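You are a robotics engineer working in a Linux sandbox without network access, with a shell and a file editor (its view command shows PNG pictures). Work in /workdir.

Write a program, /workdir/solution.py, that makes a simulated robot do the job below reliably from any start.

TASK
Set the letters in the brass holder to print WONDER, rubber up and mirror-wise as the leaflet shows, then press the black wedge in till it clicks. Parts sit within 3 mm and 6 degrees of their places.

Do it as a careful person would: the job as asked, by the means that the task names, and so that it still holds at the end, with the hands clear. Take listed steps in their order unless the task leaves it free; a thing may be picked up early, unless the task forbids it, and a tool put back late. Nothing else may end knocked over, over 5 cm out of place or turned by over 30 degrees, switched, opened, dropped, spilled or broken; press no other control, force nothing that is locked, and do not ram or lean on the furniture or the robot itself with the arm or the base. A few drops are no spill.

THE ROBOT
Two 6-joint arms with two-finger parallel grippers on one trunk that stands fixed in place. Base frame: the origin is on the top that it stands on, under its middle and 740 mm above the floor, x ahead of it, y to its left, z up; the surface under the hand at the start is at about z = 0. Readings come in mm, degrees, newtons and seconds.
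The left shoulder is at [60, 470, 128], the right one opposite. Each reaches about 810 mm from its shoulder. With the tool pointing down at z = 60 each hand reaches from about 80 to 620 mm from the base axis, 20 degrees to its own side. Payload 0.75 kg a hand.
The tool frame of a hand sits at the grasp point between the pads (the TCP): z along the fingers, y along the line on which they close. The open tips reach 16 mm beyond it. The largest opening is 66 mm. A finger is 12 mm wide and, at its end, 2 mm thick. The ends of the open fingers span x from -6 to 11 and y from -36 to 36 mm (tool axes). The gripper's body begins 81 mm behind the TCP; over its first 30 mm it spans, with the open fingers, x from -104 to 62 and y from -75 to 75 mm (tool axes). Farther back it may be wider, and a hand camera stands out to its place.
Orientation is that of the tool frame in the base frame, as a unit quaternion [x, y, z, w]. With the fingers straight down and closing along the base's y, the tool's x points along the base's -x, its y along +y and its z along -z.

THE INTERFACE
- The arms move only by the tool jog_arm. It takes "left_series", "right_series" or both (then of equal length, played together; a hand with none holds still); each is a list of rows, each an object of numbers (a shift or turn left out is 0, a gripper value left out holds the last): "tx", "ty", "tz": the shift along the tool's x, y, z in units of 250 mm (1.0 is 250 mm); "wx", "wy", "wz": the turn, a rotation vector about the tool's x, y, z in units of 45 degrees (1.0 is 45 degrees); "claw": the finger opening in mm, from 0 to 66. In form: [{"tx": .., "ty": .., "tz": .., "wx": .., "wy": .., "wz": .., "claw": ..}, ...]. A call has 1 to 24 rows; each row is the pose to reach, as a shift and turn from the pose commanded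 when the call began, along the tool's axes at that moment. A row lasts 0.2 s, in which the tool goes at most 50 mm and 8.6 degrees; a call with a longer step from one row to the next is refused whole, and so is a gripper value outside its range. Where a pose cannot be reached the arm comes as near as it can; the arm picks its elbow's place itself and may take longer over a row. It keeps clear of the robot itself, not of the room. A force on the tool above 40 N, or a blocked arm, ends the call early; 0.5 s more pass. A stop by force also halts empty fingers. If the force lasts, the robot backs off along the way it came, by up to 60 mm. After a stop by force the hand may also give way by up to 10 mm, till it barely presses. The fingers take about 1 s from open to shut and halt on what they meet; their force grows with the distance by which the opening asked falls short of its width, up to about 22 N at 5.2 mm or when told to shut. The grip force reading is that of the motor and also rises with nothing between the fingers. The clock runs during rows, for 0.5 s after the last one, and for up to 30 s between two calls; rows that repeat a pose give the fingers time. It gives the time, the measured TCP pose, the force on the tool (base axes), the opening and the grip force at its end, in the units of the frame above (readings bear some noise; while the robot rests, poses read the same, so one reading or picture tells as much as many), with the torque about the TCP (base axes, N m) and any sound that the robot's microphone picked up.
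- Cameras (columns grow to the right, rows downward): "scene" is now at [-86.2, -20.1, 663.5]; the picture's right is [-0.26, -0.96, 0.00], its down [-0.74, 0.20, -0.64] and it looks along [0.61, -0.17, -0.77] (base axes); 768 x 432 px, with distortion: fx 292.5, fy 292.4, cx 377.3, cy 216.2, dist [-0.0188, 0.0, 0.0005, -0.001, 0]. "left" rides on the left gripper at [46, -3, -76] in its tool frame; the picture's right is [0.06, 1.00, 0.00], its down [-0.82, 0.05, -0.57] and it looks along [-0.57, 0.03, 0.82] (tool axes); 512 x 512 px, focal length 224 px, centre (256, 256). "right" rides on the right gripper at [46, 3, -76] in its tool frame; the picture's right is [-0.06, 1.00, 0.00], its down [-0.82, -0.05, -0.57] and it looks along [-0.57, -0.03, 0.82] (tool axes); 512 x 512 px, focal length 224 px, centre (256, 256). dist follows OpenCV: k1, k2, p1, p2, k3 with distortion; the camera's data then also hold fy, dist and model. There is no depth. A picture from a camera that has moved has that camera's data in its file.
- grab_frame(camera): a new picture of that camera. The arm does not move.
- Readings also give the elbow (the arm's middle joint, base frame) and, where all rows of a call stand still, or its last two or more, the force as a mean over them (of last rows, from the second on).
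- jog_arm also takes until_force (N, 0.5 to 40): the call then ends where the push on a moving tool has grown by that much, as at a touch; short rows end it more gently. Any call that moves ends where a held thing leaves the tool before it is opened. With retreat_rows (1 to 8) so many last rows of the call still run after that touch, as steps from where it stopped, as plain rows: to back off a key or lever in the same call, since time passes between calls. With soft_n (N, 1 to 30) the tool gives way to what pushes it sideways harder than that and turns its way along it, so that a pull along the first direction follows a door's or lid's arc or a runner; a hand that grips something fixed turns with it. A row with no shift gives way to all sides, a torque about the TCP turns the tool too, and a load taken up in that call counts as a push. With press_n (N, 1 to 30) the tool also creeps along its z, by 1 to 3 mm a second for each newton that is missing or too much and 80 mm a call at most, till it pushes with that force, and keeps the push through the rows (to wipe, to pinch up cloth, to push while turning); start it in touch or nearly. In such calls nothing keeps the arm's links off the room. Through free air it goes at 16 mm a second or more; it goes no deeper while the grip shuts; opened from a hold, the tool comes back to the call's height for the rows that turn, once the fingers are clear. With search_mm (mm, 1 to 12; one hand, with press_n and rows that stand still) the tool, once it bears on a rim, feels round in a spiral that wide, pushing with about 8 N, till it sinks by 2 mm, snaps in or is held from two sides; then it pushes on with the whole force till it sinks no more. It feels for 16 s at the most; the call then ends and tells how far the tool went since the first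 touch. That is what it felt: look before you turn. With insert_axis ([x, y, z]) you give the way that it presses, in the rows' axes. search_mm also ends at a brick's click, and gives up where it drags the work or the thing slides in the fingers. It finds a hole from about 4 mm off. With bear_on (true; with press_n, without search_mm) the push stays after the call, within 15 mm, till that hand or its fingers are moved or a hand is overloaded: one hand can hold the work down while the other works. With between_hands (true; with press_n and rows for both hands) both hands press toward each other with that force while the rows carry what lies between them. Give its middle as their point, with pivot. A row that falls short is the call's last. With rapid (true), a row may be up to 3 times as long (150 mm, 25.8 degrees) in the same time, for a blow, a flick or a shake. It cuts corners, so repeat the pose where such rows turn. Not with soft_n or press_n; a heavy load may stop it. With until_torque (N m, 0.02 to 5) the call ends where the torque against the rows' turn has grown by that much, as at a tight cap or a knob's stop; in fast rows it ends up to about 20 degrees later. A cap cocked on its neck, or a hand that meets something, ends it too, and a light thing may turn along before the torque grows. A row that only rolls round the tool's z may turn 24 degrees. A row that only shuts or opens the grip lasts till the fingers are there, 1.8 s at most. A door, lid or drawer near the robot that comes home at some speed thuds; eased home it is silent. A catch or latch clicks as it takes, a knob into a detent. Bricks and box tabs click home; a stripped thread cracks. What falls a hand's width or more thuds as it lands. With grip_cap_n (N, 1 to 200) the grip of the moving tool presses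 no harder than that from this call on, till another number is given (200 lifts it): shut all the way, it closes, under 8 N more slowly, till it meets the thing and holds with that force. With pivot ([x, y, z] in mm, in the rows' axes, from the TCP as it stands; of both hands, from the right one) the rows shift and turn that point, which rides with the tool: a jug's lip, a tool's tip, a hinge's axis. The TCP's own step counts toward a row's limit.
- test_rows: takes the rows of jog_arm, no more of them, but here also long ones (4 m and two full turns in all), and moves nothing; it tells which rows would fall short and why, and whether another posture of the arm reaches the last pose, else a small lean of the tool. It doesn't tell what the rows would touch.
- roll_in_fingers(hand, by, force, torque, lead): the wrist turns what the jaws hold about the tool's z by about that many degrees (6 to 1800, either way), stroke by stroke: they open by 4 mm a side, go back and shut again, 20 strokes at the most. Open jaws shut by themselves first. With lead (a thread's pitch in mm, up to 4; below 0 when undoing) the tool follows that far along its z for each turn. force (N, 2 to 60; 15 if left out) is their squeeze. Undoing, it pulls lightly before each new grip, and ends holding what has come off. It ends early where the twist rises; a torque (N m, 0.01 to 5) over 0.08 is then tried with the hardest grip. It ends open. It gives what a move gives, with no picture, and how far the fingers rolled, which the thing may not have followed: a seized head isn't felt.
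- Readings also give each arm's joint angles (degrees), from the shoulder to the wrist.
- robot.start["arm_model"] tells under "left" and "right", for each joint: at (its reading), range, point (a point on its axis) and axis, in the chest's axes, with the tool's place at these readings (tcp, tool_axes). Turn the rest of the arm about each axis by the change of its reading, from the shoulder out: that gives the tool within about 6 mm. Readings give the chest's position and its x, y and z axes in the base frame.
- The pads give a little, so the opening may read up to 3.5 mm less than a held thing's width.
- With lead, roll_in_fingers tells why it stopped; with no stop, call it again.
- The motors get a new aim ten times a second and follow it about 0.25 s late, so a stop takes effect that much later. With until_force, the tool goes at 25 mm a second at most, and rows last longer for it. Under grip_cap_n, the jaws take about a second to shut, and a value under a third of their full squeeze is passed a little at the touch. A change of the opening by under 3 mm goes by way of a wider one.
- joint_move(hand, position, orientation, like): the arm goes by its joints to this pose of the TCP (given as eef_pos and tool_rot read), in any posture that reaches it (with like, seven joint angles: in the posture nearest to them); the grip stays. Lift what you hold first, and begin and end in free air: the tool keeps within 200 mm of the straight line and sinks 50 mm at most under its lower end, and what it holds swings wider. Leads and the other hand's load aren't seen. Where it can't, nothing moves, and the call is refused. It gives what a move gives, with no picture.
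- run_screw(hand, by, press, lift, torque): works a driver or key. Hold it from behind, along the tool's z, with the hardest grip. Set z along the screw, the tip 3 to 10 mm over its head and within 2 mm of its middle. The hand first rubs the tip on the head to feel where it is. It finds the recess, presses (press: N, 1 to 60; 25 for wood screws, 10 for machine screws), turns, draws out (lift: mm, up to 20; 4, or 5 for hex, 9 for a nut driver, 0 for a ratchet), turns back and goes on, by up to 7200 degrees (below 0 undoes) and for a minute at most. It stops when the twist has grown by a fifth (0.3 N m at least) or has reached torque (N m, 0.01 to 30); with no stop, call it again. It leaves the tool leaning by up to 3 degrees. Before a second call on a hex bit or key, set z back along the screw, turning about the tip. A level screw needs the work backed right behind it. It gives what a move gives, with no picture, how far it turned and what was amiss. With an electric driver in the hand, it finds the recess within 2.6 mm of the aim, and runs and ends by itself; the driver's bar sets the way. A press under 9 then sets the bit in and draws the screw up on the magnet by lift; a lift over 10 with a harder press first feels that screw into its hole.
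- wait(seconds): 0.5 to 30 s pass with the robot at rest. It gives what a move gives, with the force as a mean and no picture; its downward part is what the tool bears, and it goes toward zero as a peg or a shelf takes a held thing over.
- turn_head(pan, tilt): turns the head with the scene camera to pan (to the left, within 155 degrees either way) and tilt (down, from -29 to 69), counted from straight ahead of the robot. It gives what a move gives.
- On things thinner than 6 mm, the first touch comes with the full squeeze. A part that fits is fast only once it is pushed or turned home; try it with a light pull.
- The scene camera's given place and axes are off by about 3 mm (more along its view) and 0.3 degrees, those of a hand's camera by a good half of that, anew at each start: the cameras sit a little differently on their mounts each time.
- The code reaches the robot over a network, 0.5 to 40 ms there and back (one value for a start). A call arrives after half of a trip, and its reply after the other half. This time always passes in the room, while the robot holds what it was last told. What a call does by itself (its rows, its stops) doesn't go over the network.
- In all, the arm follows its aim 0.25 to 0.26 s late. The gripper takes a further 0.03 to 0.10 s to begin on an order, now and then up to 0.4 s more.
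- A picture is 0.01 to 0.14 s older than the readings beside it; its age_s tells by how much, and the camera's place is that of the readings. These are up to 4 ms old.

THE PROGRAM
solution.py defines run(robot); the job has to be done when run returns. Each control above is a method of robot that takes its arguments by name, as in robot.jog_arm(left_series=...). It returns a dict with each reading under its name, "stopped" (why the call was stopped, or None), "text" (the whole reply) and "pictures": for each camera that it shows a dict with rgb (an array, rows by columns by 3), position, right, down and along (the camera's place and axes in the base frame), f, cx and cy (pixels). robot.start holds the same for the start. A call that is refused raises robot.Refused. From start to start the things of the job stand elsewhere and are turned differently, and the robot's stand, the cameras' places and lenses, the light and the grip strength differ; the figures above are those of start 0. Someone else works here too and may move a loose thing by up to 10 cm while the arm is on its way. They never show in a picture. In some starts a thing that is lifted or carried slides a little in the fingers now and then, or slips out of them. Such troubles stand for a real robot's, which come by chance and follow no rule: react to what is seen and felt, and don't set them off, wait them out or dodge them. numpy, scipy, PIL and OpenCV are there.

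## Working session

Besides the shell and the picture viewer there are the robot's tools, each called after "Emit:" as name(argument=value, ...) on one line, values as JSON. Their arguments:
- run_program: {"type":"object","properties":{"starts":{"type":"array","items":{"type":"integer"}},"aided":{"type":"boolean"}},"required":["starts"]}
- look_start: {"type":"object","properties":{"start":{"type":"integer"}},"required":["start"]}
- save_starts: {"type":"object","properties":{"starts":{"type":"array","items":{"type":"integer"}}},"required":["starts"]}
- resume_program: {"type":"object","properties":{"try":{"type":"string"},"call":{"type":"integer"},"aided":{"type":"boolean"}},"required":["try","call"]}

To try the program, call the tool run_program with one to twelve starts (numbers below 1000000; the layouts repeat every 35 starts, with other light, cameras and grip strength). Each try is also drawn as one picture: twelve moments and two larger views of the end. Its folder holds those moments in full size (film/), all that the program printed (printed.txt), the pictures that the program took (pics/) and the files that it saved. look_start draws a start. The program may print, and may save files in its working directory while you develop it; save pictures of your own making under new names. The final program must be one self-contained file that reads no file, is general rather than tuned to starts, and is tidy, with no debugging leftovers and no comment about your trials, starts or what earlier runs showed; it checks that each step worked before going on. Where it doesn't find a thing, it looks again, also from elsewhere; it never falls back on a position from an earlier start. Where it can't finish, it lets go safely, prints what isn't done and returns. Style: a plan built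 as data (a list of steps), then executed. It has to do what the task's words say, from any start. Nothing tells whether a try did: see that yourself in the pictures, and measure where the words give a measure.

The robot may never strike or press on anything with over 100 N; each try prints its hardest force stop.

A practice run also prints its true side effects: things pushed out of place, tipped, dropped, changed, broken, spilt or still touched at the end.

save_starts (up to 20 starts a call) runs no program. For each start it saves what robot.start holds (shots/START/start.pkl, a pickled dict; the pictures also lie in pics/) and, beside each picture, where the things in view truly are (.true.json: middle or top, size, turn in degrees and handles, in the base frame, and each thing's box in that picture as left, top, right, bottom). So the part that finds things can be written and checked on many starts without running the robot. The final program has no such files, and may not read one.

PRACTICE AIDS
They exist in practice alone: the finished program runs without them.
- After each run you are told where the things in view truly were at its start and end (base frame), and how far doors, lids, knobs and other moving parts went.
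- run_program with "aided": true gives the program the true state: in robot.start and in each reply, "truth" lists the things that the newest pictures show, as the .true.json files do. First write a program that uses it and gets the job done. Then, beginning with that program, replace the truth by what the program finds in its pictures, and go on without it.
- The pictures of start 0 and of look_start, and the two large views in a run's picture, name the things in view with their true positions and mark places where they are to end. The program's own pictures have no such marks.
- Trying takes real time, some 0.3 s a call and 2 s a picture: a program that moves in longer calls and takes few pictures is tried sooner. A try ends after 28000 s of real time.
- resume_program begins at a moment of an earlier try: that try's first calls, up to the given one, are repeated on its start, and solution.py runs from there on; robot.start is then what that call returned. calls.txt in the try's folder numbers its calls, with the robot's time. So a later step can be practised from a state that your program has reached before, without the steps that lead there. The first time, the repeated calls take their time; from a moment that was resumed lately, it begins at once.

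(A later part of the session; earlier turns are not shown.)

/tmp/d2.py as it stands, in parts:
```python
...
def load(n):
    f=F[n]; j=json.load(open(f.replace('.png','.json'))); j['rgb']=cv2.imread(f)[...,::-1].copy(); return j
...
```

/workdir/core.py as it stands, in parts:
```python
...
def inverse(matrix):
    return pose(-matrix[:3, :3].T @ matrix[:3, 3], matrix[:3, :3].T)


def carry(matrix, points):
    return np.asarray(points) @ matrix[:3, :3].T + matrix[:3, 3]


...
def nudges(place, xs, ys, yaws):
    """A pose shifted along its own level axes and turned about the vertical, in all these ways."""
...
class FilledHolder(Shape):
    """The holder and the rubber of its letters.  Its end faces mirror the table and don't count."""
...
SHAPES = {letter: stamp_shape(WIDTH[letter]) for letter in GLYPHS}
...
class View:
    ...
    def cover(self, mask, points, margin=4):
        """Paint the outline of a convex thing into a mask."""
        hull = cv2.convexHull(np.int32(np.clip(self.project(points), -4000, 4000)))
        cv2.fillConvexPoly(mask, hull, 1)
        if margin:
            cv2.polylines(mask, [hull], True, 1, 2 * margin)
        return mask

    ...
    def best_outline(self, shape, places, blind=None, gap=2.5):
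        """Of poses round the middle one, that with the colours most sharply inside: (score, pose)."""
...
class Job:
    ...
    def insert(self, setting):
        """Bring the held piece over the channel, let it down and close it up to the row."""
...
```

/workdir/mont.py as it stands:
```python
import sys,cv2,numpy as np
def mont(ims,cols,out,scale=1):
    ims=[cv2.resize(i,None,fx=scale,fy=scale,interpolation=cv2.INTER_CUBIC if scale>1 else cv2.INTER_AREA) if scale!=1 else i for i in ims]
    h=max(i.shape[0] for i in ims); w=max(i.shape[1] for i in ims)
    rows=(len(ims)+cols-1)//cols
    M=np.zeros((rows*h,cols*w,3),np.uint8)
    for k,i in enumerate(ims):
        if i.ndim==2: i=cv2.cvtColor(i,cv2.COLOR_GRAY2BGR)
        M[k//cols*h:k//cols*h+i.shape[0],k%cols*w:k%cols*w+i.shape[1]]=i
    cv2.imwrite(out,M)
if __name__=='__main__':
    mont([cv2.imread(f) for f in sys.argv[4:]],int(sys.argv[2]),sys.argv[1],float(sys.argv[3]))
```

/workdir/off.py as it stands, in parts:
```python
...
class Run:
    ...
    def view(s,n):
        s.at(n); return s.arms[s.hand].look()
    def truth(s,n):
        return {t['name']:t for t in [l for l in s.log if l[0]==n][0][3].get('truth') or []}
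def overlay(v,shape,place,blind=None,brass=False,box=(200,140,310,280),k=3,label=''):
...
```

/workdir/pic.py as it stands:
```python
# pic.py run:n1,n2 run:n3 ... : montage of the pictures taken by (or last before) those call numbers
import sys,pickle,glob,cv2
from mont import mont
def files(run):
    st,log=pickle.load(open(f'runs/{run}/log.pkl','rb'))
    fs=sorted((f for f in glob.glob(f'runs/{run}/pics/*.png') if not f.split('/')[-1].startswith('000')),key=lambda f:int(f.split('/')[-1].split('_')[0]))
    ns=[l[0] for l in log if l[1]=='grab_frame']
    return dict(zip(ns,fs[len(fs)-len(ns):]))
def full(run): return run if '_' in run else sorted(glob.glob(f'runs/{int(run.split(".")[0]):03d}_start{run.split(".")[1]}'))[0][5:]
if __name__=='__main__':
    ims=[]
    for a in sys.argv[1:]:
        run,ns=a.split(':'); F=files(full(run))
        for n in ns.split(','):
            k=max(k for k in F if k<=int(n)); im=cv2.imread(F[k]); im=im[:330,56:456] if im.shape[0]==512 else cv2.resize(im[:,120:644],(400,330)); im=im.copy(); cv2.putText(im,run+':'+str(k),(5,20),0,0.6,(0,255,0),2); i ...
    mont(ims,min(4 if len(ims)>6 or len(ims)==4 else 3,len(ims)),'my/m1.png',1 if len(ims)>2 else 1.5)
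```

View /workdir/my/m1.png

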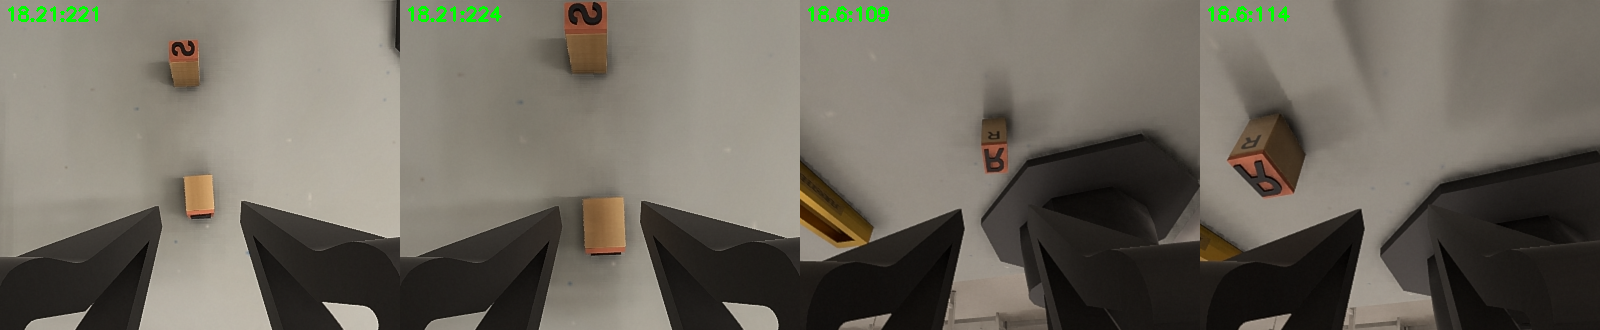

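```bash
cd /workdir && cat runs/018_start0/printed.txt; grep -n -B3 -A2 "!!" runs/018_start0/res.txt | cut -c1-220 | head -90
```

```text
Trying to set the R: no hand gets at the R.
Trying to set the W: the holder is not where it was.
Trying to set the W: the holder is not where it was.
Trying to set the W: the holder is not where it was.
Trying to set the W: the holder is not where it was.
Trying to set the W: the holder is not where it was.
Trying to press the wedge in till it clicks: the wedge does not click.
WONDER is set and the wedge has clicked.
calls 712 clock 566.1 cpu 21
16-135    40   sight_piece -> [ 136.  -375.5   -0.8] [  0.    0.  -97.8] true [ 136. -375.    0.] [ -0.  -0. -94.]
17-137    40  pick -> None right w 38.0 direct 0 hold None
18-137    40  pick R
19:216    40   !! pick no hand gets at the R
20-216    40  recover 
21-221    47  survey -> D(318,-206,29) N(348,-258,23) W(239,-124,31) A(269,-19,-94) E(489,-40,-179) S(338,-412,85) wedge(284,-396,24) O(290,-491,70) strangers [(201, -297), (416, 214), (170, -289), (140, -379)] H [ 238.5
--
142-583   364   sight_piece -> [ 234.4 -133.6   -2. ] [ 0.  -0.  30.8] true [ 234. -133.    0.] [ 0.  0. 35.]
143-588   371  pick -> W right w 21.0 direct 1 hold [ 3.4  0.2 32.2] pitch -0
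144-588   371  insert W cost 1.1 slack 0 entry 9
145:591   376   !! insert the holder is not where it was
146-591   376  recover 
147-595   385  survey -> A(269,-19,-94) wedge(284,-396,24) S(347,-410,86) strangers [(221, -298), (241, -291), (416, 214)] H [ 246.7 -265.4   -1.1] [ -0.   -0.  176.2]
148-595   385  insert W cost 1.1 slack 0 entry 9
149:598   392   !! insert the holder is not where it was
150-598   392  recover 
151-602   400  survey -> A(269,-19,-94) wedge(284,-396,24) S(347,-410,86) strangers [(221, -298), (241, -291), (416, 214)] H [ 246.7 -265.4   -1.1] [ -0.   -0.  176.2]
152-602   400  insert W cost 1.1 slack 0 entry 9
153:605   406   !! insert the holder is not where it was
154-605   406  recover 
155-609   414  survey -> A(269,-19,-94) wedge(284,-396,24) S(347,-410,86) strangers [(221, -298), (243, -291), (416, 214)] H [ 246.7 -265.4   -1.1] [ -0.   -0.  176.2]
156-609   414  insert W cost 1.1 slack 0 entry 9
157:612   421   !! insert the holder is not where it was
158-612   421  recover 
159-616   430  survey -> A(269,-19,-94) wedge(284,-396,24) S(347,-410,86) strangers [(221, -298), (241, -291), (416, 214)] H [ 246.7 -265.4   -1.1] [ -0.   -0.  176.2]
160-616   430  insert W cost 1.1 slack 0 entry 9
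161:619   436   !! insert the holder is not where it was
162-619   436  recover 
163-623   444  survey -> A(269,-19,-94) wedge(284,-396,24) S(347,-410,86) strangers [(221, -298), (241, -291), (416, 214)] H [ 246.7 -265.4   -1.1] [ -0.   -0.  176.2]
```

```bash
cd /workdir && cat runs/018_start1/printed.txt; grep -n "sight_holder\|check_row\|survey" runs/018_start1/res.txt | cut -c1-170 | head -70
```

```text
Trying to set the O: the O is not where it was.
Trying to set the O: the O is no longer there.
Trying to press the wedge in till it clicks: the wedge does not click.
Trying to press the wedge in till it clicks: the wedge does not click.
Trying to press the wedge in till it clicks: the wedge does not click.
WONDER is set and the wedge has clicked.
calls 344 clock 492.4 cpu 13
1:  5     4  survey ->  strangers [(344, -407), (403, -73), (296, -359), (250, -397), (361, 134), (247, -120), (273, -18), (171, -224), (322, 15)] H [ 307.  -202.8    0. 
2:  7     8  sight_holder -> [ 300.4 -202.2   -1.1] [-0.   0.  23.5] 
13: 24    30   sight_holder -> piece [-54.5   3.4  54.1] [ 0.2 -0.3  0.3] TRUE R dxyz [-54.5   2.6  55. ] yaw 1 tilt 1
14: 27    34     fit sight_holder 0.00 n0 a0 [0. 0. 0.] [0. 0. 0.]
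15: 27    34   sight_holder -> piece [ 6.6  5.  31. ] [ 5.3  0.1 -0.2] TRUE R dxyz [ 6.7 -0.5 31. ] yaw 0 tilt 6
24: 41    56  sight_holder -> [ 299.3 -204.6   -0.7] [  -0.    -0.  -156.3] 
25: 41    56  check_row -> slack 0.5 TRUE R dxyz [ 0.  -0.4 11. ] yaw 1 tilt 0
45: 86   135   sight_holder -> piece [-42.3   3.9  66. ] [-0.1  1.  -1.9] TRUE E dxyz [-41.9   2.9  67. ] yaw -1 tilt 1
46: 89   138   sight_holder -> piece [ 7.8  3.1 30.9] [5.3 0.1 0.2] TRUE E dxyz [ 6.8  1.6 31. ] yaw 1 tilt 6
53:102   159  sight_holder -> [ 304.1 -202.2   -0.4] [  -0.    -0.  -153.7] 
54:102   159  check_row -> slack 1.0 TRUE E dxyz [ 0.1  0.2 11. ] yaw 0 tilt 0
61:112   170   sight_holder -> piece [50.1 -0.9 60.1] [ 0.4 -0.1 -0.3] TRUE D dxyz [49.8 -1.  61. ] yaw 0 tilt 1
62:117   176   sight_holder -> piece [10.8  3.6 29.7] [4.6 0.  0.5] TRUE D dxyz [ 8.8  2.7 30. ] yaw 0 tilt 5
71:132   201  sight_holder -> [ 308.4 -197.9   -0.6] [  -0.    -0.  -153.4] 
72:132   201  check_row -> slack 1.0 TRUE D dxyz [ 0.2 -0.7 11. ] yaw 0 tilt 0
80:143   216   sight_holder -> piece [30.5 -0.4 60.3] [ 0.1  0.  -0.7] TRUE N dxyz [30.6  0.3 61. ] yaw 0 tilt 1
81:146   219   sight_holder -> piece [ 9.8  5.1 30.4] [ 5.  -0.  -0.2] TRUE N dxyz [ 7.4  3.6 30. ] yaw 0 tilt 5
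90:160   243  sight_holder -> [ 312.5 -195.3   -0.4] [  -0.    -0.  -153.1] 
91:160   243  check_row -> slack 0.0 TRUE N dxyz [-0.3 -0.1 11. ] yaw 0 tilt 0
102:171   261  survey -> A(268,-19,-93) wedge(321,11,10) W(241,-122,168) S(339,-411,88) strangers [(328, 226), (371, -316), (413, 220)] H [ 312.5 -195.3   -0.4] [  -0.   
111:186   284   sight_holder -> piece [ 5.5 -0.9 62. ] [-0.2  0.7 -0.9] TRUE O dxyz [ 5.8 -1.2 63. ] yaw -1 tilt 1
112:189   286   sight_holder -> piece [ 7.7  3.3 30.1] [ 5.1 -0.1 -0. ] TRUE O dxyz [ 7.8  2.3 31. ] yaw 0 tilt 5
118:200   303  sight_holder -> [ 312.1 -195.7   -0.6] [  -0.    -0.  -153.1] 
119:200   303  check_row -> slack 0.0 TRUE O dxyz [-0.4 -0.1 11. ] yaw 0 tilt 0
126:210   314   sight_holder -> piece [-11.3  -1.9  58.3] [ 0.2 -0.1 -0.8] TRUE W dxyz [-11.8  -1.5  59. ] yaw -1 tilt 0
127:214   318   sight_holder -> piece [ 7.6  3.7 31.8] [ 5.1  0.1 -0. ] TRUE W dxyz [ 5.4  2.7 31. ] yaw 0 tilt 5
134:227   339  sight_holder -> [ 315.6 -193.6   -0.3] [  -0.    -0.  -152.9] 
135:227   339  check_row -> slack 1.0 TRUE W dxyz [ 0.9  0.6 11. ] yaw 0 tilt 0
151:259   385   sight_holder -> piece [-34.2  -0.7  58.2] [0.3 0.2 0.1] TRUE wedge dxyz [-34.5   0.3  58. ] yaw 0 tilt 0
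153:263   389   sight_holder -> piece [ 9.3  0.6 34.1] [  4.2 -16.7  -1.9] TRUE wedge dxyz [ 0.4  1.5 29. ] yaw 0 tilt 5
160:277   409  sight_holder -> [ 318.3 -191.4   -0.6] [  -0.    -0.  -152.8] 
161:277   409  check_row -> slack 0.5 TRUE wedge dxyz [ 0.8  0.2 10. ] yaw 0 tilt 25
162:280   418  sight_holder -> [ 319.8 -191.1    0.3] [  -0.    -0.  -152.7] 
175:298   437  sight_holder -> [ 319.7 -191.3    0.1] [  -0.    -0.  -152.7] 
190:316   455  sight_holder -> [ 319.9 -191.3   -0.4] [  -0.    -0.  -152.9] 
204:333   473  sight_holder -> [ 320.2 -190.8    0. ] [  -0.   -0. -153.] 
208:342   487  sight_holder -> [ 320.1 -190.7   -0.5] [  -0.    -0.  -152.9] 
```

```bash
cd /workdir && sed -n '13,25p;45,54p;61,72p;80,91p;126,165p' runs/018_start1/res.txt | cut -c1-170; python3 pic.py 18.0:591,598,619,626
```

```text
 24    30   sight_holder -> piece [-54.5   3.4  54.1] [ 0.2 -0.3  0.3] TRUE R dxyz [-54.5   2.6  55. ] yaw 1 tilt 1
 27    34     fit sight_holder 0.00 n0 a0 [0. 0. 0.] [0. 0. 0.]
 27    34   sight_holder -> piece [ 6.6  5.  31. ] [ 5.3  0.1 -0.2] TRUE R dxyz [ 6.7 -0.5 31. ] yaw 0 tilt 6
 29    37     push piece [ 7.4  3.4 20.4] [ 5.  -0.2 -0.3] F [2.6 0.8 0.8] w 20.8
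 30    39     push piece [ 6.   3.1 20. ] [ 4.8  0.  -0.5] F [0.1 3.5 1.6] w 20.8
 31    40     push piece [ 5.5  3.  20. ] [ 4.8  0.2 -0.5] F [-0.1  3.4  2.2] w 20.8
 32    40     push piece [ 5.2  2.9 20.1] [ 4.8  0.4 -0.9] F [-1.3  4.1  2.2] w 20.8
 33    42     push piece [ 4.2  2.1 21.3] [ 5.4 -0.2 -0.9] F [3.8 6.1 3.1] w 20.8
 34    44     push piece [ 7.   2.2 19.4] [-0.   0.2 -0.1] F [-2.7 -1.  -0.7] w 20.8
 35    46     push piece [ 8.2  3.1 11.5] [ 0.2 -0.3  0.1] F [ 1.1  0.4 -0.3] w 20.8
 36    49     push piece [-0.3  1.9 12. ] [-0.2 -0.7  0.2] F [5.3 2.1 0.5] w 20.8
 41    56  sight_holder -> [ 299.3 -204.6   -0.7] [  -0.    -0.  -156.3] 
 41    56  check_row -> slack 0.5 TRUE R dxyz [ 0.  -0.4 11. ] yaw 1 tilt 0
 86   135   sight_holder -> piece [-42.3   3.9  66. ] [-0.1  1.  -1.9] TRUE E dxyz [-41.9   2.9  67. ] yaw -1 tilt 1
 89   138   sight_holder -> piece [ 7.8  3.1 30.9] [5.3 0.1 0.2] TRUE E dxyz [ 6.8  1.6 31. ] yaw 1 tilt 6
 92   143     push piece [ 6.7  2.9 20.8] [4.9 0.1 0.1] F [0.1 0.3 1.6] w 20.8
 93   144     push piece [ 8.3 -1.3 20.7] [ 4.6  0.1 -0.2] F [-0.3  0.3  1.1] w 20.8
 94   146     push piece [ 7.4 -1.1 17.2] [ 0.5 -0.9 -0. ] F [-2.5 -0.   0.7] w 20.8
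 95   147     push piece [ 7.6 -1.  11.2] [ 0.1 -0.2 -0.1] F [-1.9 -0.9  0.5] w 20.8
 96   149     push piece [ 1.  -1.3 10.8] [ 0.1 -0.8  0.3] F [7.8 2.1 2. ] w 20.8
 97   151     push piece [-2.7 -2.1 10.9] [-0.1  0.1  0.5] F [ 3.8 -0.6  0.8] w 20.8
102   159  sight_holder -> [ 304.1 -202.2   -0.4] [  -0.    -0.  -153.7] 
102   159  check_row -> slack 1.0 TRUE E dxyz [ 0.1  0.2 11. ] yaw 0 tilt 0
112   170   sight_holder -> piece [50.1 -0.9 60.1] [ 0.4 -0.1 -0.3] TRUE D dxyz [49.8 -1.  61. ] yaw 0 tilt 1
117   176   sight_holder -> piece [10.8  3.6 29.7] [4.6 0.  0.5] TRUE D dxyz [ 8.8  2.7 30. ] yaw 0 tilt 5
120   180     push piece [ 8.2  2.9 20.9] [4.4 0.8 0.1] F [-1.9 -0.6  3.8] w 20.8
121   181     push piece [ 8.  -0.6 20.2] [ 5.2 -0.  -0.1] F [ 3.1  2.5 -0.2] w 20.8
122   182     push piece [ 7.6 -1.1 18.2] [ 0.1  0.1 -0.1] F [-3.4 -1.5 -0.2] w 20.8
123   184     push piece [ 7.6 -1.  13. ] [-0.3  0.8 -0. ] F [-2.1  0.   0.2] w 20.8
124   185     push piece [ 8.2 -1.  10.2] [ 0.2 -0.1 -0. ] F [ 2.6  2.4 -0.2] w 20.8
125   187     push piece [ 2.6 -1.3 11.1] [ 0.1 -0.9 -0.2] F [10.7  4.1  4.7] w 20.8
126   190     push piece [ 0.5 -1.7 10.8] [ 0.3 -1.1  0. ] F [9.1 2.3 4.4] w 20.8
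127   194     push piece [-5.2 -2.6 10.8] [ 0.3 -0.9  0.4] F [9.1 2.4 2.5] w 20.8
132   201  sight_holder -> [ 308.4 -197.9   -0.6] [  -0.    -0.  -153.4] 
132   201  check_row -> slack 1.0 TRUE D dxyz [ 0.2 -0.7 11. ] yaw 0 tilt 0
143   216   sight_holder -> piece [30.5 -0.4 60.3] [ 0.1  0.  -0.7] TRUE N dxyz [30.6  0.3 61. ] yaw 0 tilt 1
146   219   sight_holder -> piece [ 9.8  5.1 30.4] [ 5.  -0.  -0.2] TRUE N dxyz [ 7.4  3.6 30. ] yaw 0 tilt 5
148   222     push piece [ 8.4  4.6 21.1] [ 5.2  0.1 -0. ] F [2.7 1.3 3.7] w 20.8
149   223     push piece [ 7.6  4.  21.2] [ 4.8  0.8 -0.2] F [-1.   0.5  8. ] w 20.8
150   224     push piece [ 9.5 -0.8 20.1] [ 5.2 -0.2 -0.2] F [ 2.7  1.3 -0.2] w 20.8
151   225     push piece [ 8.6 -1.1 17. ] [0.3 0.2 0. ] F [-2.5 -1.4 -2. ] w 20.8
152   227     push piece [ 9.6 -0.8 10.7] [-0.2 -0.2  0.2] F [-0.8  0.2  0.5] w 20.8
153   230     push piece [ 1.5 -1.4 10.2] [ 0.3 -0.4  0.4] F [6.6 1.4 1.6] w 20.8
154   232     push piece [ 0.8 -1.5 10.5] [ 0.2 -1.1  0.4] F [11.1  1.   4.7] w 20.8
155   236     push piece [-4.  -2.3 10.1] [ 0.3 -0.9  0.6] F [11.   1.9  3.7] w 20.8
160   243  sight_holder -> [ 312.5 -195.3   -0.4] [  -0.    -0.  -153.1] 
160   243  check_row -> slack 0.0 TRUE N dxyz [-0.3 -0.1 11. ] yaw 0 tilt 0
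210   314   sight_holder -> piece [-11.3  -1.9  58.3] [ 0.2 -0.1 -0.8] TRUE W dxyz [-11.8  -1.5  59. ] yaw -1 tilt 0
214   318   sight_holder -> piece [ 7.6  3.7 31.8] [ 5.1  0.1 -0. ] TRUE W dxyz [ 5.4  2.7 31. ] yaw 0 tilt 5
217   322     push piece [ 6.7  4.  21.9] [4.9 0.5 0.1] F [2.  1.2 4.9] w 20.8
218   324     push piece [ 8.2 -0.8 20.3] [5.2 0.1 0. ] F [2.1 1.3 0.1] w 20.8
219   325     push piece [ 8.1 -1.2 18. ] [-0.1  0.2  0.1] F [-3.5 -0.3 -0.7] w 20.8
220   327     push piece [ 6.9 -0.8 12.9] [0.  0.  0.2] F [0.8 0.5 1.4] w 20.8
221   329     push piece [ 0.7 -0.7 13.4] [ 0.2 -0.6  0.1] F [4.8 0.3 1.5] w 20.8
222   331     push piece [-3.8 -1.6 12.8] [-0.4  0.4  0.2] F [3.8 0.5 0.6] w 20.8
227   339  sight_holder -> [ 315.6 -193.6   -0.3] [  -0.    -0.  -152.9] 
227   339  check_row -> slack 1.0 TRUE W dxyz [ 0.9  0.6 11. ] yaw 0 tilt 0
227   339  pick wedge
230   347   study -> wedge(320,14,-166) S(334,-408,87) A(267,-18,-92) strangers [(328, 226), (413, 220)] off [-0.1 -0.2 -0.2 -1.3 -0.2 -2.1]
230   347   sight_piece -> [320.1  14.6   1.1] [ 0.  -0.  13.2] true [319.  14.   0.] [ 0.  0. 15.]
233   350   sight_piece -> [319.3  14.8   0.9] [ 0.  -0.  12.9] true [319.  14.   0.] [ 0.  0. 15.]
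237   355     settle left 1.7 of 1.3 after 4
240   359  pick -> wedge right w 20.8 direct 1 hold [-2.4 -0.  29.6] pitch 1
240   359  put_down wedge
245   366     push piece [-43.3 -90.4   0.8] [  0.    0.4 165.6] F [1.3 1.6 9.8] w 20.8
248   370  put_down -> S(334,-408,87) A(267,-18,-92) wedge(260,-120,12) strangers [(328, 226), (413, 220)]
248   370  pick wedge
250   371   study -> S(334,-408,87) wedge(261,-118,12) A(271,-16,-91) strangers [(328, 226), (413, 220)] off [-0.1 -0.2 -0.2 -1.3 -0.1 -2.1]
250   371   sight_piece -> [ 261.5 -118.9    0.4] [ 0.  -0.  12.7] true [ 261. -120.    0.] [ 0.  0. 14.]
252   374   sight_piece -> [ 261.1 -118.8    0.2] [ 0.  -0.  12.8] true [ 261. -120.    0.] [ 0.  0. 14.]
256   378  pick -> wedge right w 20.8 direct 1 hold [-1.3 -0.  31.4] pitch 1
256   378  insert wedge cost 0.0 slack 0 entry 0
259   385   sight_holder -> piece [-34.2  -0.7  58.2] [0.3 0.2 0.1] TRUE wedge dxyz [-34.5   0.3  58. ] yaw 0 tilt 0
263   389     SLID [ 8.1 -1.4  4.1] [ -0.7 -16.8  -1.3] {'on_brass': True}
263   389   sight_holder -> piece [ 9.3  0.6 34.1] [  4.2 -16.7  -1.9] TRUE wedge dxyz [ 0.4  1.5 29. ] yaw 0 tilt 5
267   394     settle left 1.1 of 1.0 after 4
268   396     push piece [-0.1  2.4 23.4] [4.8 0.7 0. ] F [10.1  1.1 16.1] w 20.8
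269   398     push piece [ 0.6  0.7 23. ] [ 5.   0.  -0.5] F [5.7 2.  1.9] w 20.8
270   399     push piece [ 0.6 -1.3 19.3] [-0.2  0.2  0.1] F [ 2.3 -2.8  0.4] w 20.8
271   401     push piece [ 0.2 -1.6 13.2] [-0.2  0.2  0.2] F [6.4 0.4 8.2] w 20.8
272   402     push piece [-0.1 -1.5 13.1] [-0.5  1.3 -0.1] F [10.   1.4 14.1] w 20.8
277   409  sight_holder -> [ 318.3 -191.4   -0.6] [  -0.    -0.  -152.8] 
277   409  check_row -> slack 0.5 TRUE wedge dxyz [ 0.8  0.2 10. ] yaw 0 tilt 25
280   418  sight_holder -> [ 319.8 -191.1    0.3] [  -0.    -0.  -152.7] 
286   426    push [61.  -0.  58.3] F [ 1.2 -0.4  4. ] w 0.0
287   427    push [61.  -0.  57.9] F [1.2 0.7 7.1] w 0.0
288   428    push [61.  -0.2 57.7] F [ 5.5  1.1 12.2] w 0.0
```

View /workdir/my/m1.png

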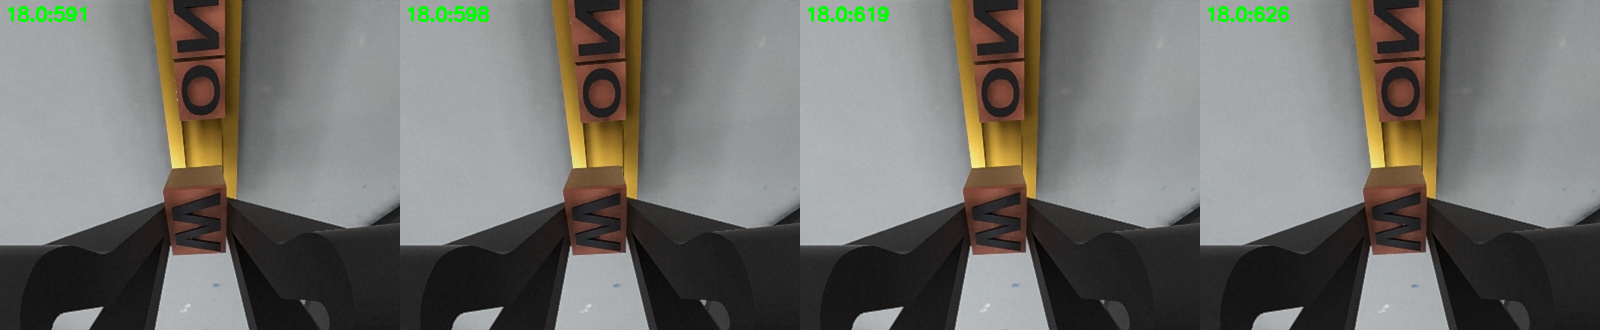

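```bash
cd /workdir && cat > q2.py <<'E'
from off import *
r=Run('18.0'); rec=pickle.load(open('runs/018_start0/rec.pkl','rb'))
ims=[]
for n,name,a,k,st in rec:
    if name=='sight_holder' and n in(591,598,626):
        v=r.view(n); v.camera=st['camera']; v.tool=st['tool']
        blind=v.blind.copy(); v.cover(blind, carry(v.tool @ inverse(st['hold']), SHAPES[st['held']].corners))
        shape=FilledHolder(len(st['row']),st['slack'])
        places = nudges(st['holder'], range(-30, 31, 3), range(-24, 25, 3), range(-9, 10, 3))
        sc,guess=v.best_outline(shape,places,blind,4)
        tilt=st['tilt']
        fit=v.fit(shape,guess,(0.3*tilt,tilt,5,5,5,5),(8,6,4,3,2,2),blind)
        print(n,st['slack'],sc,(inverse(st['holder'])@guess)[:3,3],(inverse(st['holder'])@fit.pose)[:3,3],fit[1:])
        ims.append(overlay(v,shape,fit.pose,blind,box=(180,0,330,260),k=3))
mont(ims,3,'my/m1.png',1)
E
python3 q2.py
```

```text
591 1.5000000000000284 0.23399225831182324 [30.  6.  0.] [30.   4.8  0.2] (np.float64(0.8731343283582089), np.int64(117), np.int64(0))
598 1.5000000000000284 0.24146576729896524 [30.  6.  0.] [30.   5.  -0.2] (np.float64(0.8805970149253731), np.int64(118), np.int64(0))
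626 1.5000000000000284 0.24792761194545587 [3. 6. 0.] [1.8 5.  0.3] (np.float64(1.0), np.int64(123), np.int64(8))
```

View /workdir/my/m1.png

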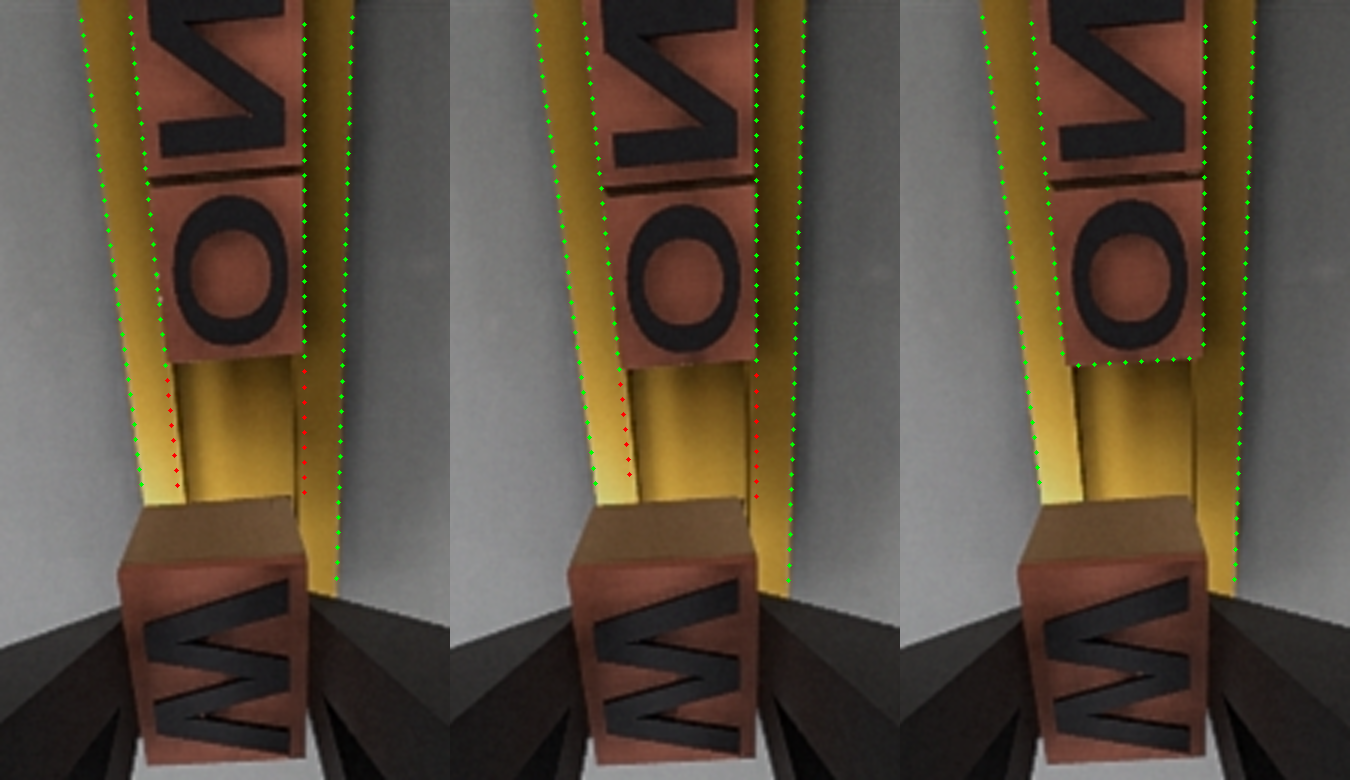

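```bash
cd /workdir && for s in 9 5; do echo == $s; awk '/insert wedge/{f=1} f' runs/018_start$s/res.txt | cut -c1-150 | head -48; done; python3 - <<'E'
import pickle
st,log=pickle.load(open('runs/018_start9/log.pkl','rb'))
for l in log:
    if l[3].get('heard'): print(l[0],l[3]['text'][-400:])
E
```

```text
== 9
342   279  insert wedge cost 0.0 slack 0 entry 0
344   282     SLID [ 0.2 -0.  -1.6] [-0.1 -1.   0. ] {'on_brass': True}
344   282   sight_holder -> piece [29.3 -2.5 60.6] [-0.3 -1.7  0. ] TRUE wedge dxyz [28.2 -2.3 62. ] yaw 0 tilt 1
349   288     SLID [-3.2 -0.4  2.1] [-0.   4.8  0.4] {'on_brass': True}
349   288   sight_holder -> piece [-1.6  2.1 32.5] [5.  4.3 0.5] TRUE wedge dxyz [ 0.8  2.2 31. ] yaw -1 tilt 5
351   291     push piece [ 0.5  3.1 22.6] [ 5.  -0.4 -0. ] F [-1.9 -1.8 13.4] w 20.9
352   292     push piece [ 0.7  1.6 23.1] [ 4.8 -0.6  0.4] F [2.2 2.7 3.6] w 20.9
353   293     push piece [-0.  -3.1 22.8] [ 4.5 -0.5  0.4] F [1.5 2.1 0.2] w 20.9
354   295     push piece [-0.  -2.1 20.2] [ 0.1 -0.1 -0.1] F [-0.4  1.9  1.9] w 20.9
355   296     push piece [-1.2 -1.2 13.8] [ 0.2 -0.2  0.2] F [0.5 1.7 1.3] w 20.9
356   297   HEARD snap [-2.9, -3.9, 13.4] [-0.1, 0.0, 0.4]
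356   297     push piece [-1.5 -1.  12. ] [0.1 0.1 0.1] F [-4.8 -0.4 13.4] w 20.9
361   304  sight_holder -> [ 179.7 -323.9   -1.8] [ 0.   0.  48.8] 
361   304  check_row -> slack 0.0 TRUE wedge dxyz [ 0.7 -0.7 11. ] yaw -1 tilt 0
363   308  sight_holder -> [ 181.1 -323.5   -1.9] [ 0.   0.  48.8] 
367   314    push [61.5  0.3 57.2] F [-0.5 -0.7  6.8] w 0.0
368   315    push [61.3  0.4 57.3] F [-1.2  1.2 10.7] w 0.0
369   316    push [61.5  0.4 57.1] F [-6.1  1.5 13.8] w 0.0
370   317    push [61.7  0.3 57. ] F [-7.9  0.  21.2] w 0.0
371   318    push [61.8  0.2 56.9] F [-10.3   0.4  30.1] w 0.0
372   319  STOP stopped in row 1 (right hand): the force on the tool passed its limit at 41 N (the readings are from after the stop); the commanded po
372   319    push [62.1  0.5 57.4] F [-2.3  0.6  1.6] w 0.2
372   319  recover 
375   322  sight_holder -> [ 181.5 -323.1   -1.8] [ 0.   0.  48.7] 
378   327    push [61.5  0.4 57.1] F [ 1.4 -0.1  6.6] w 0.0
379   328    push [61.3  0.4 57.2] F [-1.   0.6 10.5] w 0.0
380   329    push [61.6  0.5 57. ] F [-9.9  1.1 17.5] w 0.0
381   330    push [61.6  0.3 56.9] F [-12.1  -0.3  25.6] w 0.0
382   331    push [61.8  0.4 56.8] F [-11.8   0.1  33.6] w 0.0
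383   332  STOP stopped in row 1 (right hand): the force on the tool passed its limit at 42 N (the readings are from after the stop); the commanded po
383   332    push [61.8  0.4 57.1] F [-1.7 -0.2  5.4] w 0.0
383   332  recover 
386   335  sight_holder -> [ 181.5 -323.2   -2.1] [ 0.   0.  48.7] 
391   342    push [62.1  0.1 57.4] F [-3.7 -0.2  7.1] w 0.0
392   343    push [62.   0.2 57.5] F [-1.8 -0.9 11. ] w 0.0
393   344    push [62.1  0.1 57.3] F [-7.7 -0.1 18.3] w 0.0
394   345    push [62.1  0.1 57.3] F [-6.7  0.1 20.8] w 0.0
395   346    push [62.2  0.1 57.2] F [-9.7 -0.2 31.1] w 0.0
396   346    push [62.3  0.2 57.2] F [-12.2  -0.5  35. ] w 0.0
397   347  STOP stopped in row 1 (right hand): the force on the tool passed its limit at 40 N (the readings are from after the stop); the commanded po
397   347    push [62.4  0.1 57.5] F [-1.9 -0.2  6.7] w 0.0
397   347  recover 
400   350  sight_holder -> [ 181.7 -323.    -1.7] [ 0.   0.  48.7] 
404   357    push [61.7 -0.6 57. ] F [ 0.5 -0.7  4.9] w 0.0
405   358    push [61.8 -0.6 57. ] F [-3.1 -1.5 11.9] w 0.0
406   359    push [61.8 -0.6 56.8] F [-7.8 -0.2 18.7] w 0.0
407   360    push [61.9 -0.5 56.8] F [-7.7 -1.4 22.6] w 0.0
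408   360    push [62.  -0.6 56.7] F [-10.2  -0.5  32.3] w 0.0
== 5
352   467  insert wedge cost 0.0 slack 0 entry 0
353   470   STOP stopped in row 10 (right hand): the held thing left the tool; the commanded pose is now the measured one
353   470   !! insert stopped in row 10 (right hand): the held thing left the tool; the commanded pose is now the measured one
353   470  recover 
357   477  survey -> S(289,-410,90) A(220,-18,-89) strangers [(361, 220), (282, -6)] H [225.3 119.1  -1.8] [ -0.   -0.  -83.4]
357   477  pick wedge
360   484   study -> S(289,-410,90) A(218,-19,-90) wedge(282,-10,79) strangers [(361, 220)] off [ 0.1 -0.  -0.  -1.8  0.2  0.4]
365   497   study -> S(289,-410,90) A(218,-19,-90) wedge(282,-18,80) strangers [(361, 220), (214, 33)] off [ 0.2  0.3  0.3 -3.2  0.2  1. ]
365   497   sight_piece -> [283.  -18.1  -0.8] [ 0.  -0.  80.6] true [280. -10.   0.] [  -0.   -0. -100.]
368   500   sight_piece -> [281.1 -17.9  -1.2] [ 0.  -0.  79.9] true [280. -10.   0.] [  -0.   -0. -100.]
372   505     settle left 3.8 of 1.3 after 4
375   509  pick -> wedge left w 20.8 direct 1 hold [-1.3 -0.1 34.9] pitch -0
375   509  insert wedge cost 1.2 slack 0 entry 0
377   510   sight_holder -> piece [19.7  1.2 57.2] [  0.6   0.  178.7] TRUE wedge dxyz [19.3  3.5 56. ] yaw -1 tilt 1
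382   516     SLID [-3.  -0.  -0.6] [0.  6.  0.4] {'on_brass': True}
382   516   sight_holder -> piece [ 3.6  4.7 28.8] [  10.7    8.  -179.2] TRUE wedge dxyz [-0.7  5.  27. ] yaw 1 tilt 5
386   521     settle left 1.2 of 1.0 after 4
387   522     push piece [ 1.5  3.7 24.7] [   1.     8.1 -179.8] F [-1.2 -1.1  0.1] w 20.8
388   523     push piece [ 1.9  3.5 23.8] [   0.7    8.2 -179.8] F [ 0.9 -0.4  0.2] w 20.8
389   524     push piece [ 2.4  4.  22.4] [   2.6    8.7 -179.2] F [ 4.5 -0.7  6.5] w 20.8
390   526     push piece [ 1.2 -1.7 25.6] [ -1.3  -7.7 179.6] F [-0.6  0.3 -0.2] w 20.8
391   527     push piece [ 0.1 -3.6 25. ] [ -0.7   0.2 180. ] F [-1.6 -0.9 -0.2] w 20.8
392   528     push piece [ 1.6 -3.5 23. ] [ -0.9   0.2 179.9] F [ 0.1 -0.   1.8] w 20.8
393   529     push piece [ 1.4 -3.5 21.8] [   2.6    0.2 -179.6] F [ 3.6 -0.2  6.2] w 20.8
394   529     SLID [-1.6 -0.  -0.4] [-0.1  3.4 -0.3] {'on_brass': True}
394   529   !! insert the wedge does not go down into the channel
394   529  recover 
395   531  insert wedge cost 0.5 slack 0 entry 0
397   532     SLID [ 4.5 -0.   2. ] [-0.  -8.8 -0. ] {'on_brass': True}
397   532   sight_holder -> piece [30.2 -1.6 71.2] [ 12.2  -0.3 179.6] TRUE wedge dxyz [31.1  1.1 68. ] yaw 0 tilt 9
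399   535     settle left 4.4 of 2.0 after 2
401   538     settle left 3.2 of 2.0 after 2
402   538     SLID [ 1.2 -0.2 -1.3] [ 0.  -5.2 -0.5] {'on_brass': True}
402   538   sight_holder -> piece [ 0.3 -1.9 32.5] [  7.2   7.7 178.9] TRUE wedge dxyz [ 1.8  0.6 31. ] yaw 0 tilt 6
405   542     push piece [ 1.  -2.8 24.7] [ -0.9   7.7 179.6] F [-3.5 -1.3  0.4] w 20.8
406   543     push piece [ 0.6 -3.3 22. ] [   0.2   -8.1 -179.6] F [-3.1 -0.5  0.2] w 20.8
407   544     push piece [ 0.7 -2.8 16.9] [   1.5   -7.5 -179.7] F [4.9 1.6 0.2] w 20.8
408   545     push piece [ 1.7 -0.3 20.6] [ -0.3   7.5 179.2] F [-3.9 -1.9  0.4] w 20.8
409   547     push piece [ 1.2 -0.  22.4] [   1.4    0.1 -179.9] F [ 4.6  0.8 -1.1] w 20.8
410   549     push piece [ 1.4 -0.7 20.4] [ -1.1  -0.4 179.9] F [-1.3 -0.7  0.1] w 20.8
411   550     push piece [ 1.4 -0.8 19.1] [ -0.8  -0.4 179.9] F [-2.1 -1.9  2.1] w 20.8
412   550     push piece [ 1.7 -1.1 18.4] [ -0.7  -0.5 179.9] F [-2.1 -0.8  1.4] w 20.8
413   551     push piece [ 1.7 -1.1 17.9] [ -0.6  -0.4 179.9] F [0.  0.8 1.8] w 20.8
414   552     push piece [ 2.2 -1.4 17.3] [   2.2    0.5 -179.9] F [1.9 0.9 4.7] w 20.8
419   560  sight_holder -> [226.8 109.7  -2.5] [ -0.   -0.  -82.2] 
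419   560  check_row -> slack 0.2 TRUE wedge dxyz [ 0.8  0.8 12. ] yaw 0 tilt 0
421   563  sight_holder -> [224.2 108.9  -2. ] [ -0.   -0.  -82.2] 
427   571    push [61.6 -0.  60. ] F [-3.2 -1.  -0.6] w 0.0
356 ight_ft_torque: [-0.21, 0.34, -0.01]
right_grip_width: 20.9
right_grasp_force: 27.9
right_joint angles: [49.8, -10.3, 0.0, 140.0, 0.5, 45.8, 0.8]
right_elbow: [63.1, -466.2, 434.2]
right joints allow a turn about the tool's z of: [170.0, -170.0]
chest position: [-0.1, 0.1, 127.9]
chest axes: [[1.0, 0.0, 0.0001], [0.0, 1.0, -0.0001], [-0.0001, 0.0001, 1.0]]
head pan, tilt: [-20.0, 61.9]
heard: snap
```

```bash
cd /workdir && awk '/^42[0-9]/{f=1} f' runs/018_start5/res.txt | cut -c1-150 | head -20; echo; awk '/insert wedge/{f=1} f' runs/018_start0/res.txt | cut -c1-150 | head -60; grep -h -i "wedge" runs/01[1-7]_*/res.txt | grep -i "true wedge" | cut -c1-150 | head -20; grep -B4 -A1 snap runs/01[1-7]_*/res.txt | cut -c1-150 | head -40
```

```text
421   563  sight_holder -> [224.2 108.9  -2. ] [ -0.   -0.  -82.2] 
427   571    push [61.6 -0.  60. ] F [-3.2 -1.  -0.6] w 0.0
428   572    push [61.4  0.  57.8] F [-2.4 -0.2  1.7] w 0.0
429   573  HEARD snap [0.2, 0.2, -0.1] [1.0, -3.3, 4.5]
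429   573    push [63. -0. 57.] F [3.4 0.5 4.5] w 0.0
432   578  sight_holder -> [226.9 109.9  -2.4] [  0.   -0.  -82.2] 

655   490  insert wedge cost 0.0 slack 0 entry 0
658   496   sight_holder -> piece [27.7 -2.9 59.1] [ 0.   0.6 -0.1] TRUE wedge dxyz [26.3 -6.  59. ] yaw -1 tilt 0
660   500     settle left 2.4 of 2.0 after 2
662   501     SLID [ 1.6  0.  -4.3] [-0.   2.5  0.1] {'on_brass': True}
662   501   sight_holder -> piece [ 2.5  7.2 25.4] [5.  2.9 0.2] TRUE wedge dxyz [-0.7  3.  29. ] yaw -1 tilt 5
666   506     settle left 1.2 of 1.0 after 4
667   508     push piece [ 1.5  2.8 20.6] [ 4.8 -0.2  0.4] F [ 3.6 -0.4  1.5] w 21.0
668   509     push piece [ 1.1 -0.5 19.7] [ 5.2 -0.2 -0.3] F [ 4.4  3.2 -0.3] w 21.0
669   511     push piece [ 1.1 -2.5 18.6] [-0.1 -0.1 -0.4] F [ 2.3 -1.7  3.2] w 21.0
670   512     push piece [ 0.7 -3.6 17.6] [-0.6  0.1  0.1] F [ 7.6  7.6 23. ] w 21.0
675   520  sight_holder -> [ 245.1 -264.8   -0.7] [ -0.   -0.  175.1] 
675   520  check_row -> slack 0.2 TRUE wedge dxyz [ 0.3  2.  11. ] yaw 0 tilt 46
677   523  sight_holder -> [ 244.2 -270.5   -1.6] [ -0.   -0.  174.9] 
679   526    settle left 2.3 of 2.0 after 2
682   531    push [61.1 -2.  58.2] F [-0.6 -1.9  9.6] w 0.0
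683   532    push [60.9 -3.  57.3] F [ 0.9 -3.6  5. ] w 0.0
684   532    push [60.8 -4.3 55.7] F [-0.3 -4.9  5.7] w 0.0
685   534    push [61.3 -4.6 54.9] F [ 0.4 -6.3  9.1] w 0.0
686   534    push [61.6 -5.6 53.9] F [ 0.6 -5.9  7.1] w 0.0
687   535    push [61.7 -6.2 53.1] F [ 2.  -7.1 10.7] w 0.0
688   536    push [61.5 -6.7 52.4] F [ 1.6 -6.8  9. ] w 0.0
689   537    push [61.3 -7.  51.5] F [ 2.5 -5.4 12.6] w 0.0
690   537    push [61.3 -7.2 51.1] F [ 3.4 -5.  14.1] w 0.0
691   538    push [61.2 -8.3 50.2] F [ 3.6 -3.1 14.5] w 0.0
692   539    push [61.4 -9.3 48.7] F [ 3.4 -3.7 15.6] w 0.0
693   540    push [ 61.5 -10.5  46.3] F [ 2.6 -7.2 12. ] w 0.0
694   540    push [ 61.5 -10.1  45.4] F [ 1.8 -7.2 13.4] w 0.0
695   541    push [ 61.6 -10.   44.5] F [ 2.7 -8.2 12.9] w 0.0
696   542    push [ 62.  -10.4  42.9] F [ 3.1 -6.7 16.4] w 0.0
697   542    push [ 62.  -10.5  42.5] F [ 4.7 -6.6 17.8] w 0.0
698   543    push [ 61.7 -10.7  42.2] F [ 5.  -4.5 22.6] w 0.0
699   544    push [ 61.6 -11.2  41.8] F [ 6.5 -3.4 24.3] w 0.0
699   544  recover 
702   548  sight_holder -> [ 244.3 -273.8   -1.6] [  0.    0.  177.2] 
708   556  HEARD snap [-0.3, -0.7, 6.2] [-0.4, -0.4, -0.6]
708   556    push [62.3  0.9 57.1] F [0.3 0.7 6.2] w 0.0
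711   562  sight_holder -> [ 245.3 -267.9   -1.1] [ -0.    0.  177.4] 
   TRUE wedge in holder [58.43 -1.89 70.  ] yaw 0.0 tilt 1 holder [254.0, -238.0, 12.0] 169.0
   TRUE wedge in holder [59.63  2.42 42.  ] yaw -1.0 tilt 5 holder [254.0, -238.0, 12.0] 169.0
   TRUE wedge in holder [59.22 -0.71 29.  ] yaw -1.0 tilt 1 holder [254.0, -238.0, 12.0] 169.0
   TRUE wedge in holder [59.22 -0.71 28.  ] yaw -1.0 tilt 1 holder [254.0, -238.0, 12.0] 169.0
   TRUE wedge in holder [59.23  0.32 28.  ] yaw 1.0 tilt 0 holder [254.0, -238.0, 12.0] 168.0
2935   660   sight_holder -> piece [29.7 -5.9 61.9] [-0.2  0.4 -0.8] TRUE wedge dxyz [29.5 -8.3 62. ] yaw -1 tilt 0
2940   666   sight_holder -> piece [-0.2  3.6 28.9] [ 4.  -0.   0.2] TRUE wedge dxyz [ 0.3  0.3 29. ] yaw 0 tilt 4
2952   683  misplaced -> [] TRUE wedge dxyz [ 0.7 -0.7 12. ] yaw 0 tilt 0
2964   700  misplaced -> [] TRUE wedge dxyz [ 0.7 -0.7 11. ] yaw 0 tilt 0
217   304   sight_holder -> piece [33.5  3.3 58.2] [ 0.5  0.3 -0.3] TRUE wedge dxyz [34.2  3.5 59. ] yaw 0 tilt 1
222   310   sight_holder -> piece [-1.3 -3.2 28.3] [-4.6  4.8 -0.9] TRUE wedge dxyz [ 1.8 -1.4 28. ] yaw 0 tilt 5
236   329  misplaced -> [] TRUE wedge dxyz [ 1.1  0.5 12. ] yaw 0 tilt 0
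250   348  misplaced -> [] TRUE wedge dxyz [ 1.1  0.5 11. ] yaw 1 tilt 0
runs/016_start4/res.txt-2952   683  misplaced -> [] TRUE wedge dxyz [ 0.7 -0.7 12. ] yaw 0 tilt 0
runs/016_start4/res.txt-2954   686    fit sight_holder 1.00 n72 a11 [ 0.8 -0.3 -0. ] [-0.   0.5 -0.2]
runs/016_start4/res.txt-2954   686  sight_holder -> [ 249.7 -244.1   -1.2] [ -0.    0.  164.9] 
runs/016_start4/res.txt-2960   694    push [61.1 -1.6 58.1] F [-0.1 -1.2  2.5] w 0.0
runs/016_start4/res.txt:2961   695  HEARD snap [0.3, -1.4, 7.5] [-0.4, -0.5, -0.5]
runs/016_start4/res.txt-2961   695    push [61.1 -1.4 57.2] F [-0.7  1.3  7.5] w 0.0
--
runs/017_start3/res.txt-238   332  sight_holder -> [ 262.1 -250.8   -0.5] [  -0.     0.  -109.1] 
runs/017_start3/res.txt-244   340    settle left 1.2 of 1.0 after 4
runs/017_start3/res.txt-245   342    push [60.5  0.4 58.7] F [-0.2  0.6  1.8] w 0.0
runs/017_start3/res.txt-246   342    push [61.   0.2 57.1] F [-0.3  0.1  3.3] w 0.0
runs/017_start3/res.txt:247   343  HEARD snap [0.5, 0.3, 4.7] [0.3, -0.4, 0.3]
runs/017_start3/res.txt-247   343    push [61.3  0.4 56.4] F [-0.4  0.4  4.7] w 0.0
```

```bash
cd /workdir && python3 pic.py 18.0:662,675,677,702 18.1:263,277,280,298; python3 - <<'E'
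import sys; sys.path.insert(0,'/workdir')
from off import *
for run,ns in (('18.0',(662,675,677,702,711)),('18.1',(277,280,298,316,333,342))):
    r=Run(run)
    for n in ns: print(run,n,r.truth(n).get('locking wedge'),r.truth(n)['brass letter holder']['centre'])
E
```

```text
18.0 662 {'name': 'locking wedge', 'centre': [188.0, -268.0, 44.0], 'size': [14.0, 22.0, 28.0], 'yaw': -1.0, 'tilt': 5, 'foot_top_z': [29.0, 59.0]} [246.0, -265.0, 12.0]
18.0 675 {'name': 'locking wedge', 'centre': [187.0, -267.0, 28.0], 'size': [14.0, 22.0, 28.0], 'yaw': 0.0, 'tilt': 46, 'foot_top_z': [11.0, 46.0]} [246.0, -265.0, 12.0]
18.0 677 {'name': 'locking wedge', 'centre': [187.0, -267.0, 28.0], 'size': [14.0, 22.0, 28.0], 'yaw': 0.0, 'tilt': 46, 'foot_top_z': [11.0, 46.0]} [246.0, -265.0, 12.0]
18.0 702 {'name': 'locking wedge', 'centre': [186.0, -270.0, 26.0], 'size': [14.0, 22.0, 28.0], 'yaw': 2.0, 'tilt': 0, 'foot_top_z': [12.0, 40.0]} [246.0, -268.0, 12.0]
18.0 711 {'name': 'locking wedge', 'centre': [186.0, -270.0, 25.0], 'size': [14.0, 22.0, 28.0], 'yaw': 2.0, 'tilt': 0, 'foot_top_z': [11.0, 39.0]} [246.0, -268.0, 12.0]
18.1 277 {'name': 'locking wedge', 'centre': [266.0, -220.0, 25.0], 'size': [14.0, 22.0, 28.0], 'yaw': -151.0, 'tilt': 25, 'foot_top_z': [10.0, 41.0]} [318.0, -191.0, 12.0]
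18.1 280 {'name': 'locking wedge', 'centre': [266.0, -220.0, 25.0], 'size': [14.0, 22.0, 28.0], 'yaw': -151.0, 'tilt': 25, 'foot_top_z': [10.0, 41.0]} [318.0, -191.0, 12.0]
18.1 298 {'name': 'locking wedge', 'centre': [266.0, -220.0, 25.0], 'size': [14.0, 22.0, 28.0], 'yaw': -151.0, 'tilt': 26, 'foot_top_z': [9.0, 41.0]} [318.0, -191.0, 12.0]
18.1 316 {'name': 'locking wedge', 'centre': [266.0, -219.0, 25.0], 'size': [14.0, 22.0, 28.0], 'yaw': -151.0, 'tilt': 21, 'foot_top_z': [10.0, 41.0]} [319.0, -191.0, 12.0]
18.1 333 {'name': 'locking wedge', 'centre': [267.0, -219.0, 26.0], 'size': [14.0, 22.0, 28.0], 'yaw': -151.0, 'tilt': 0, 'foot_top_z': [12.0, 40.0]} [319.0, -191.0, 12.0]
18.1 342 {'name': 'locking wedge', 'centre': [266.0, -219.0, 25.0], 'size': [14.0, 22.0, 28.0], 'yaw': -151.0, 'tilt': 0, 'foot_top_z': [11.0, 39.0]} [319.0, -191.0, 12.0]
```

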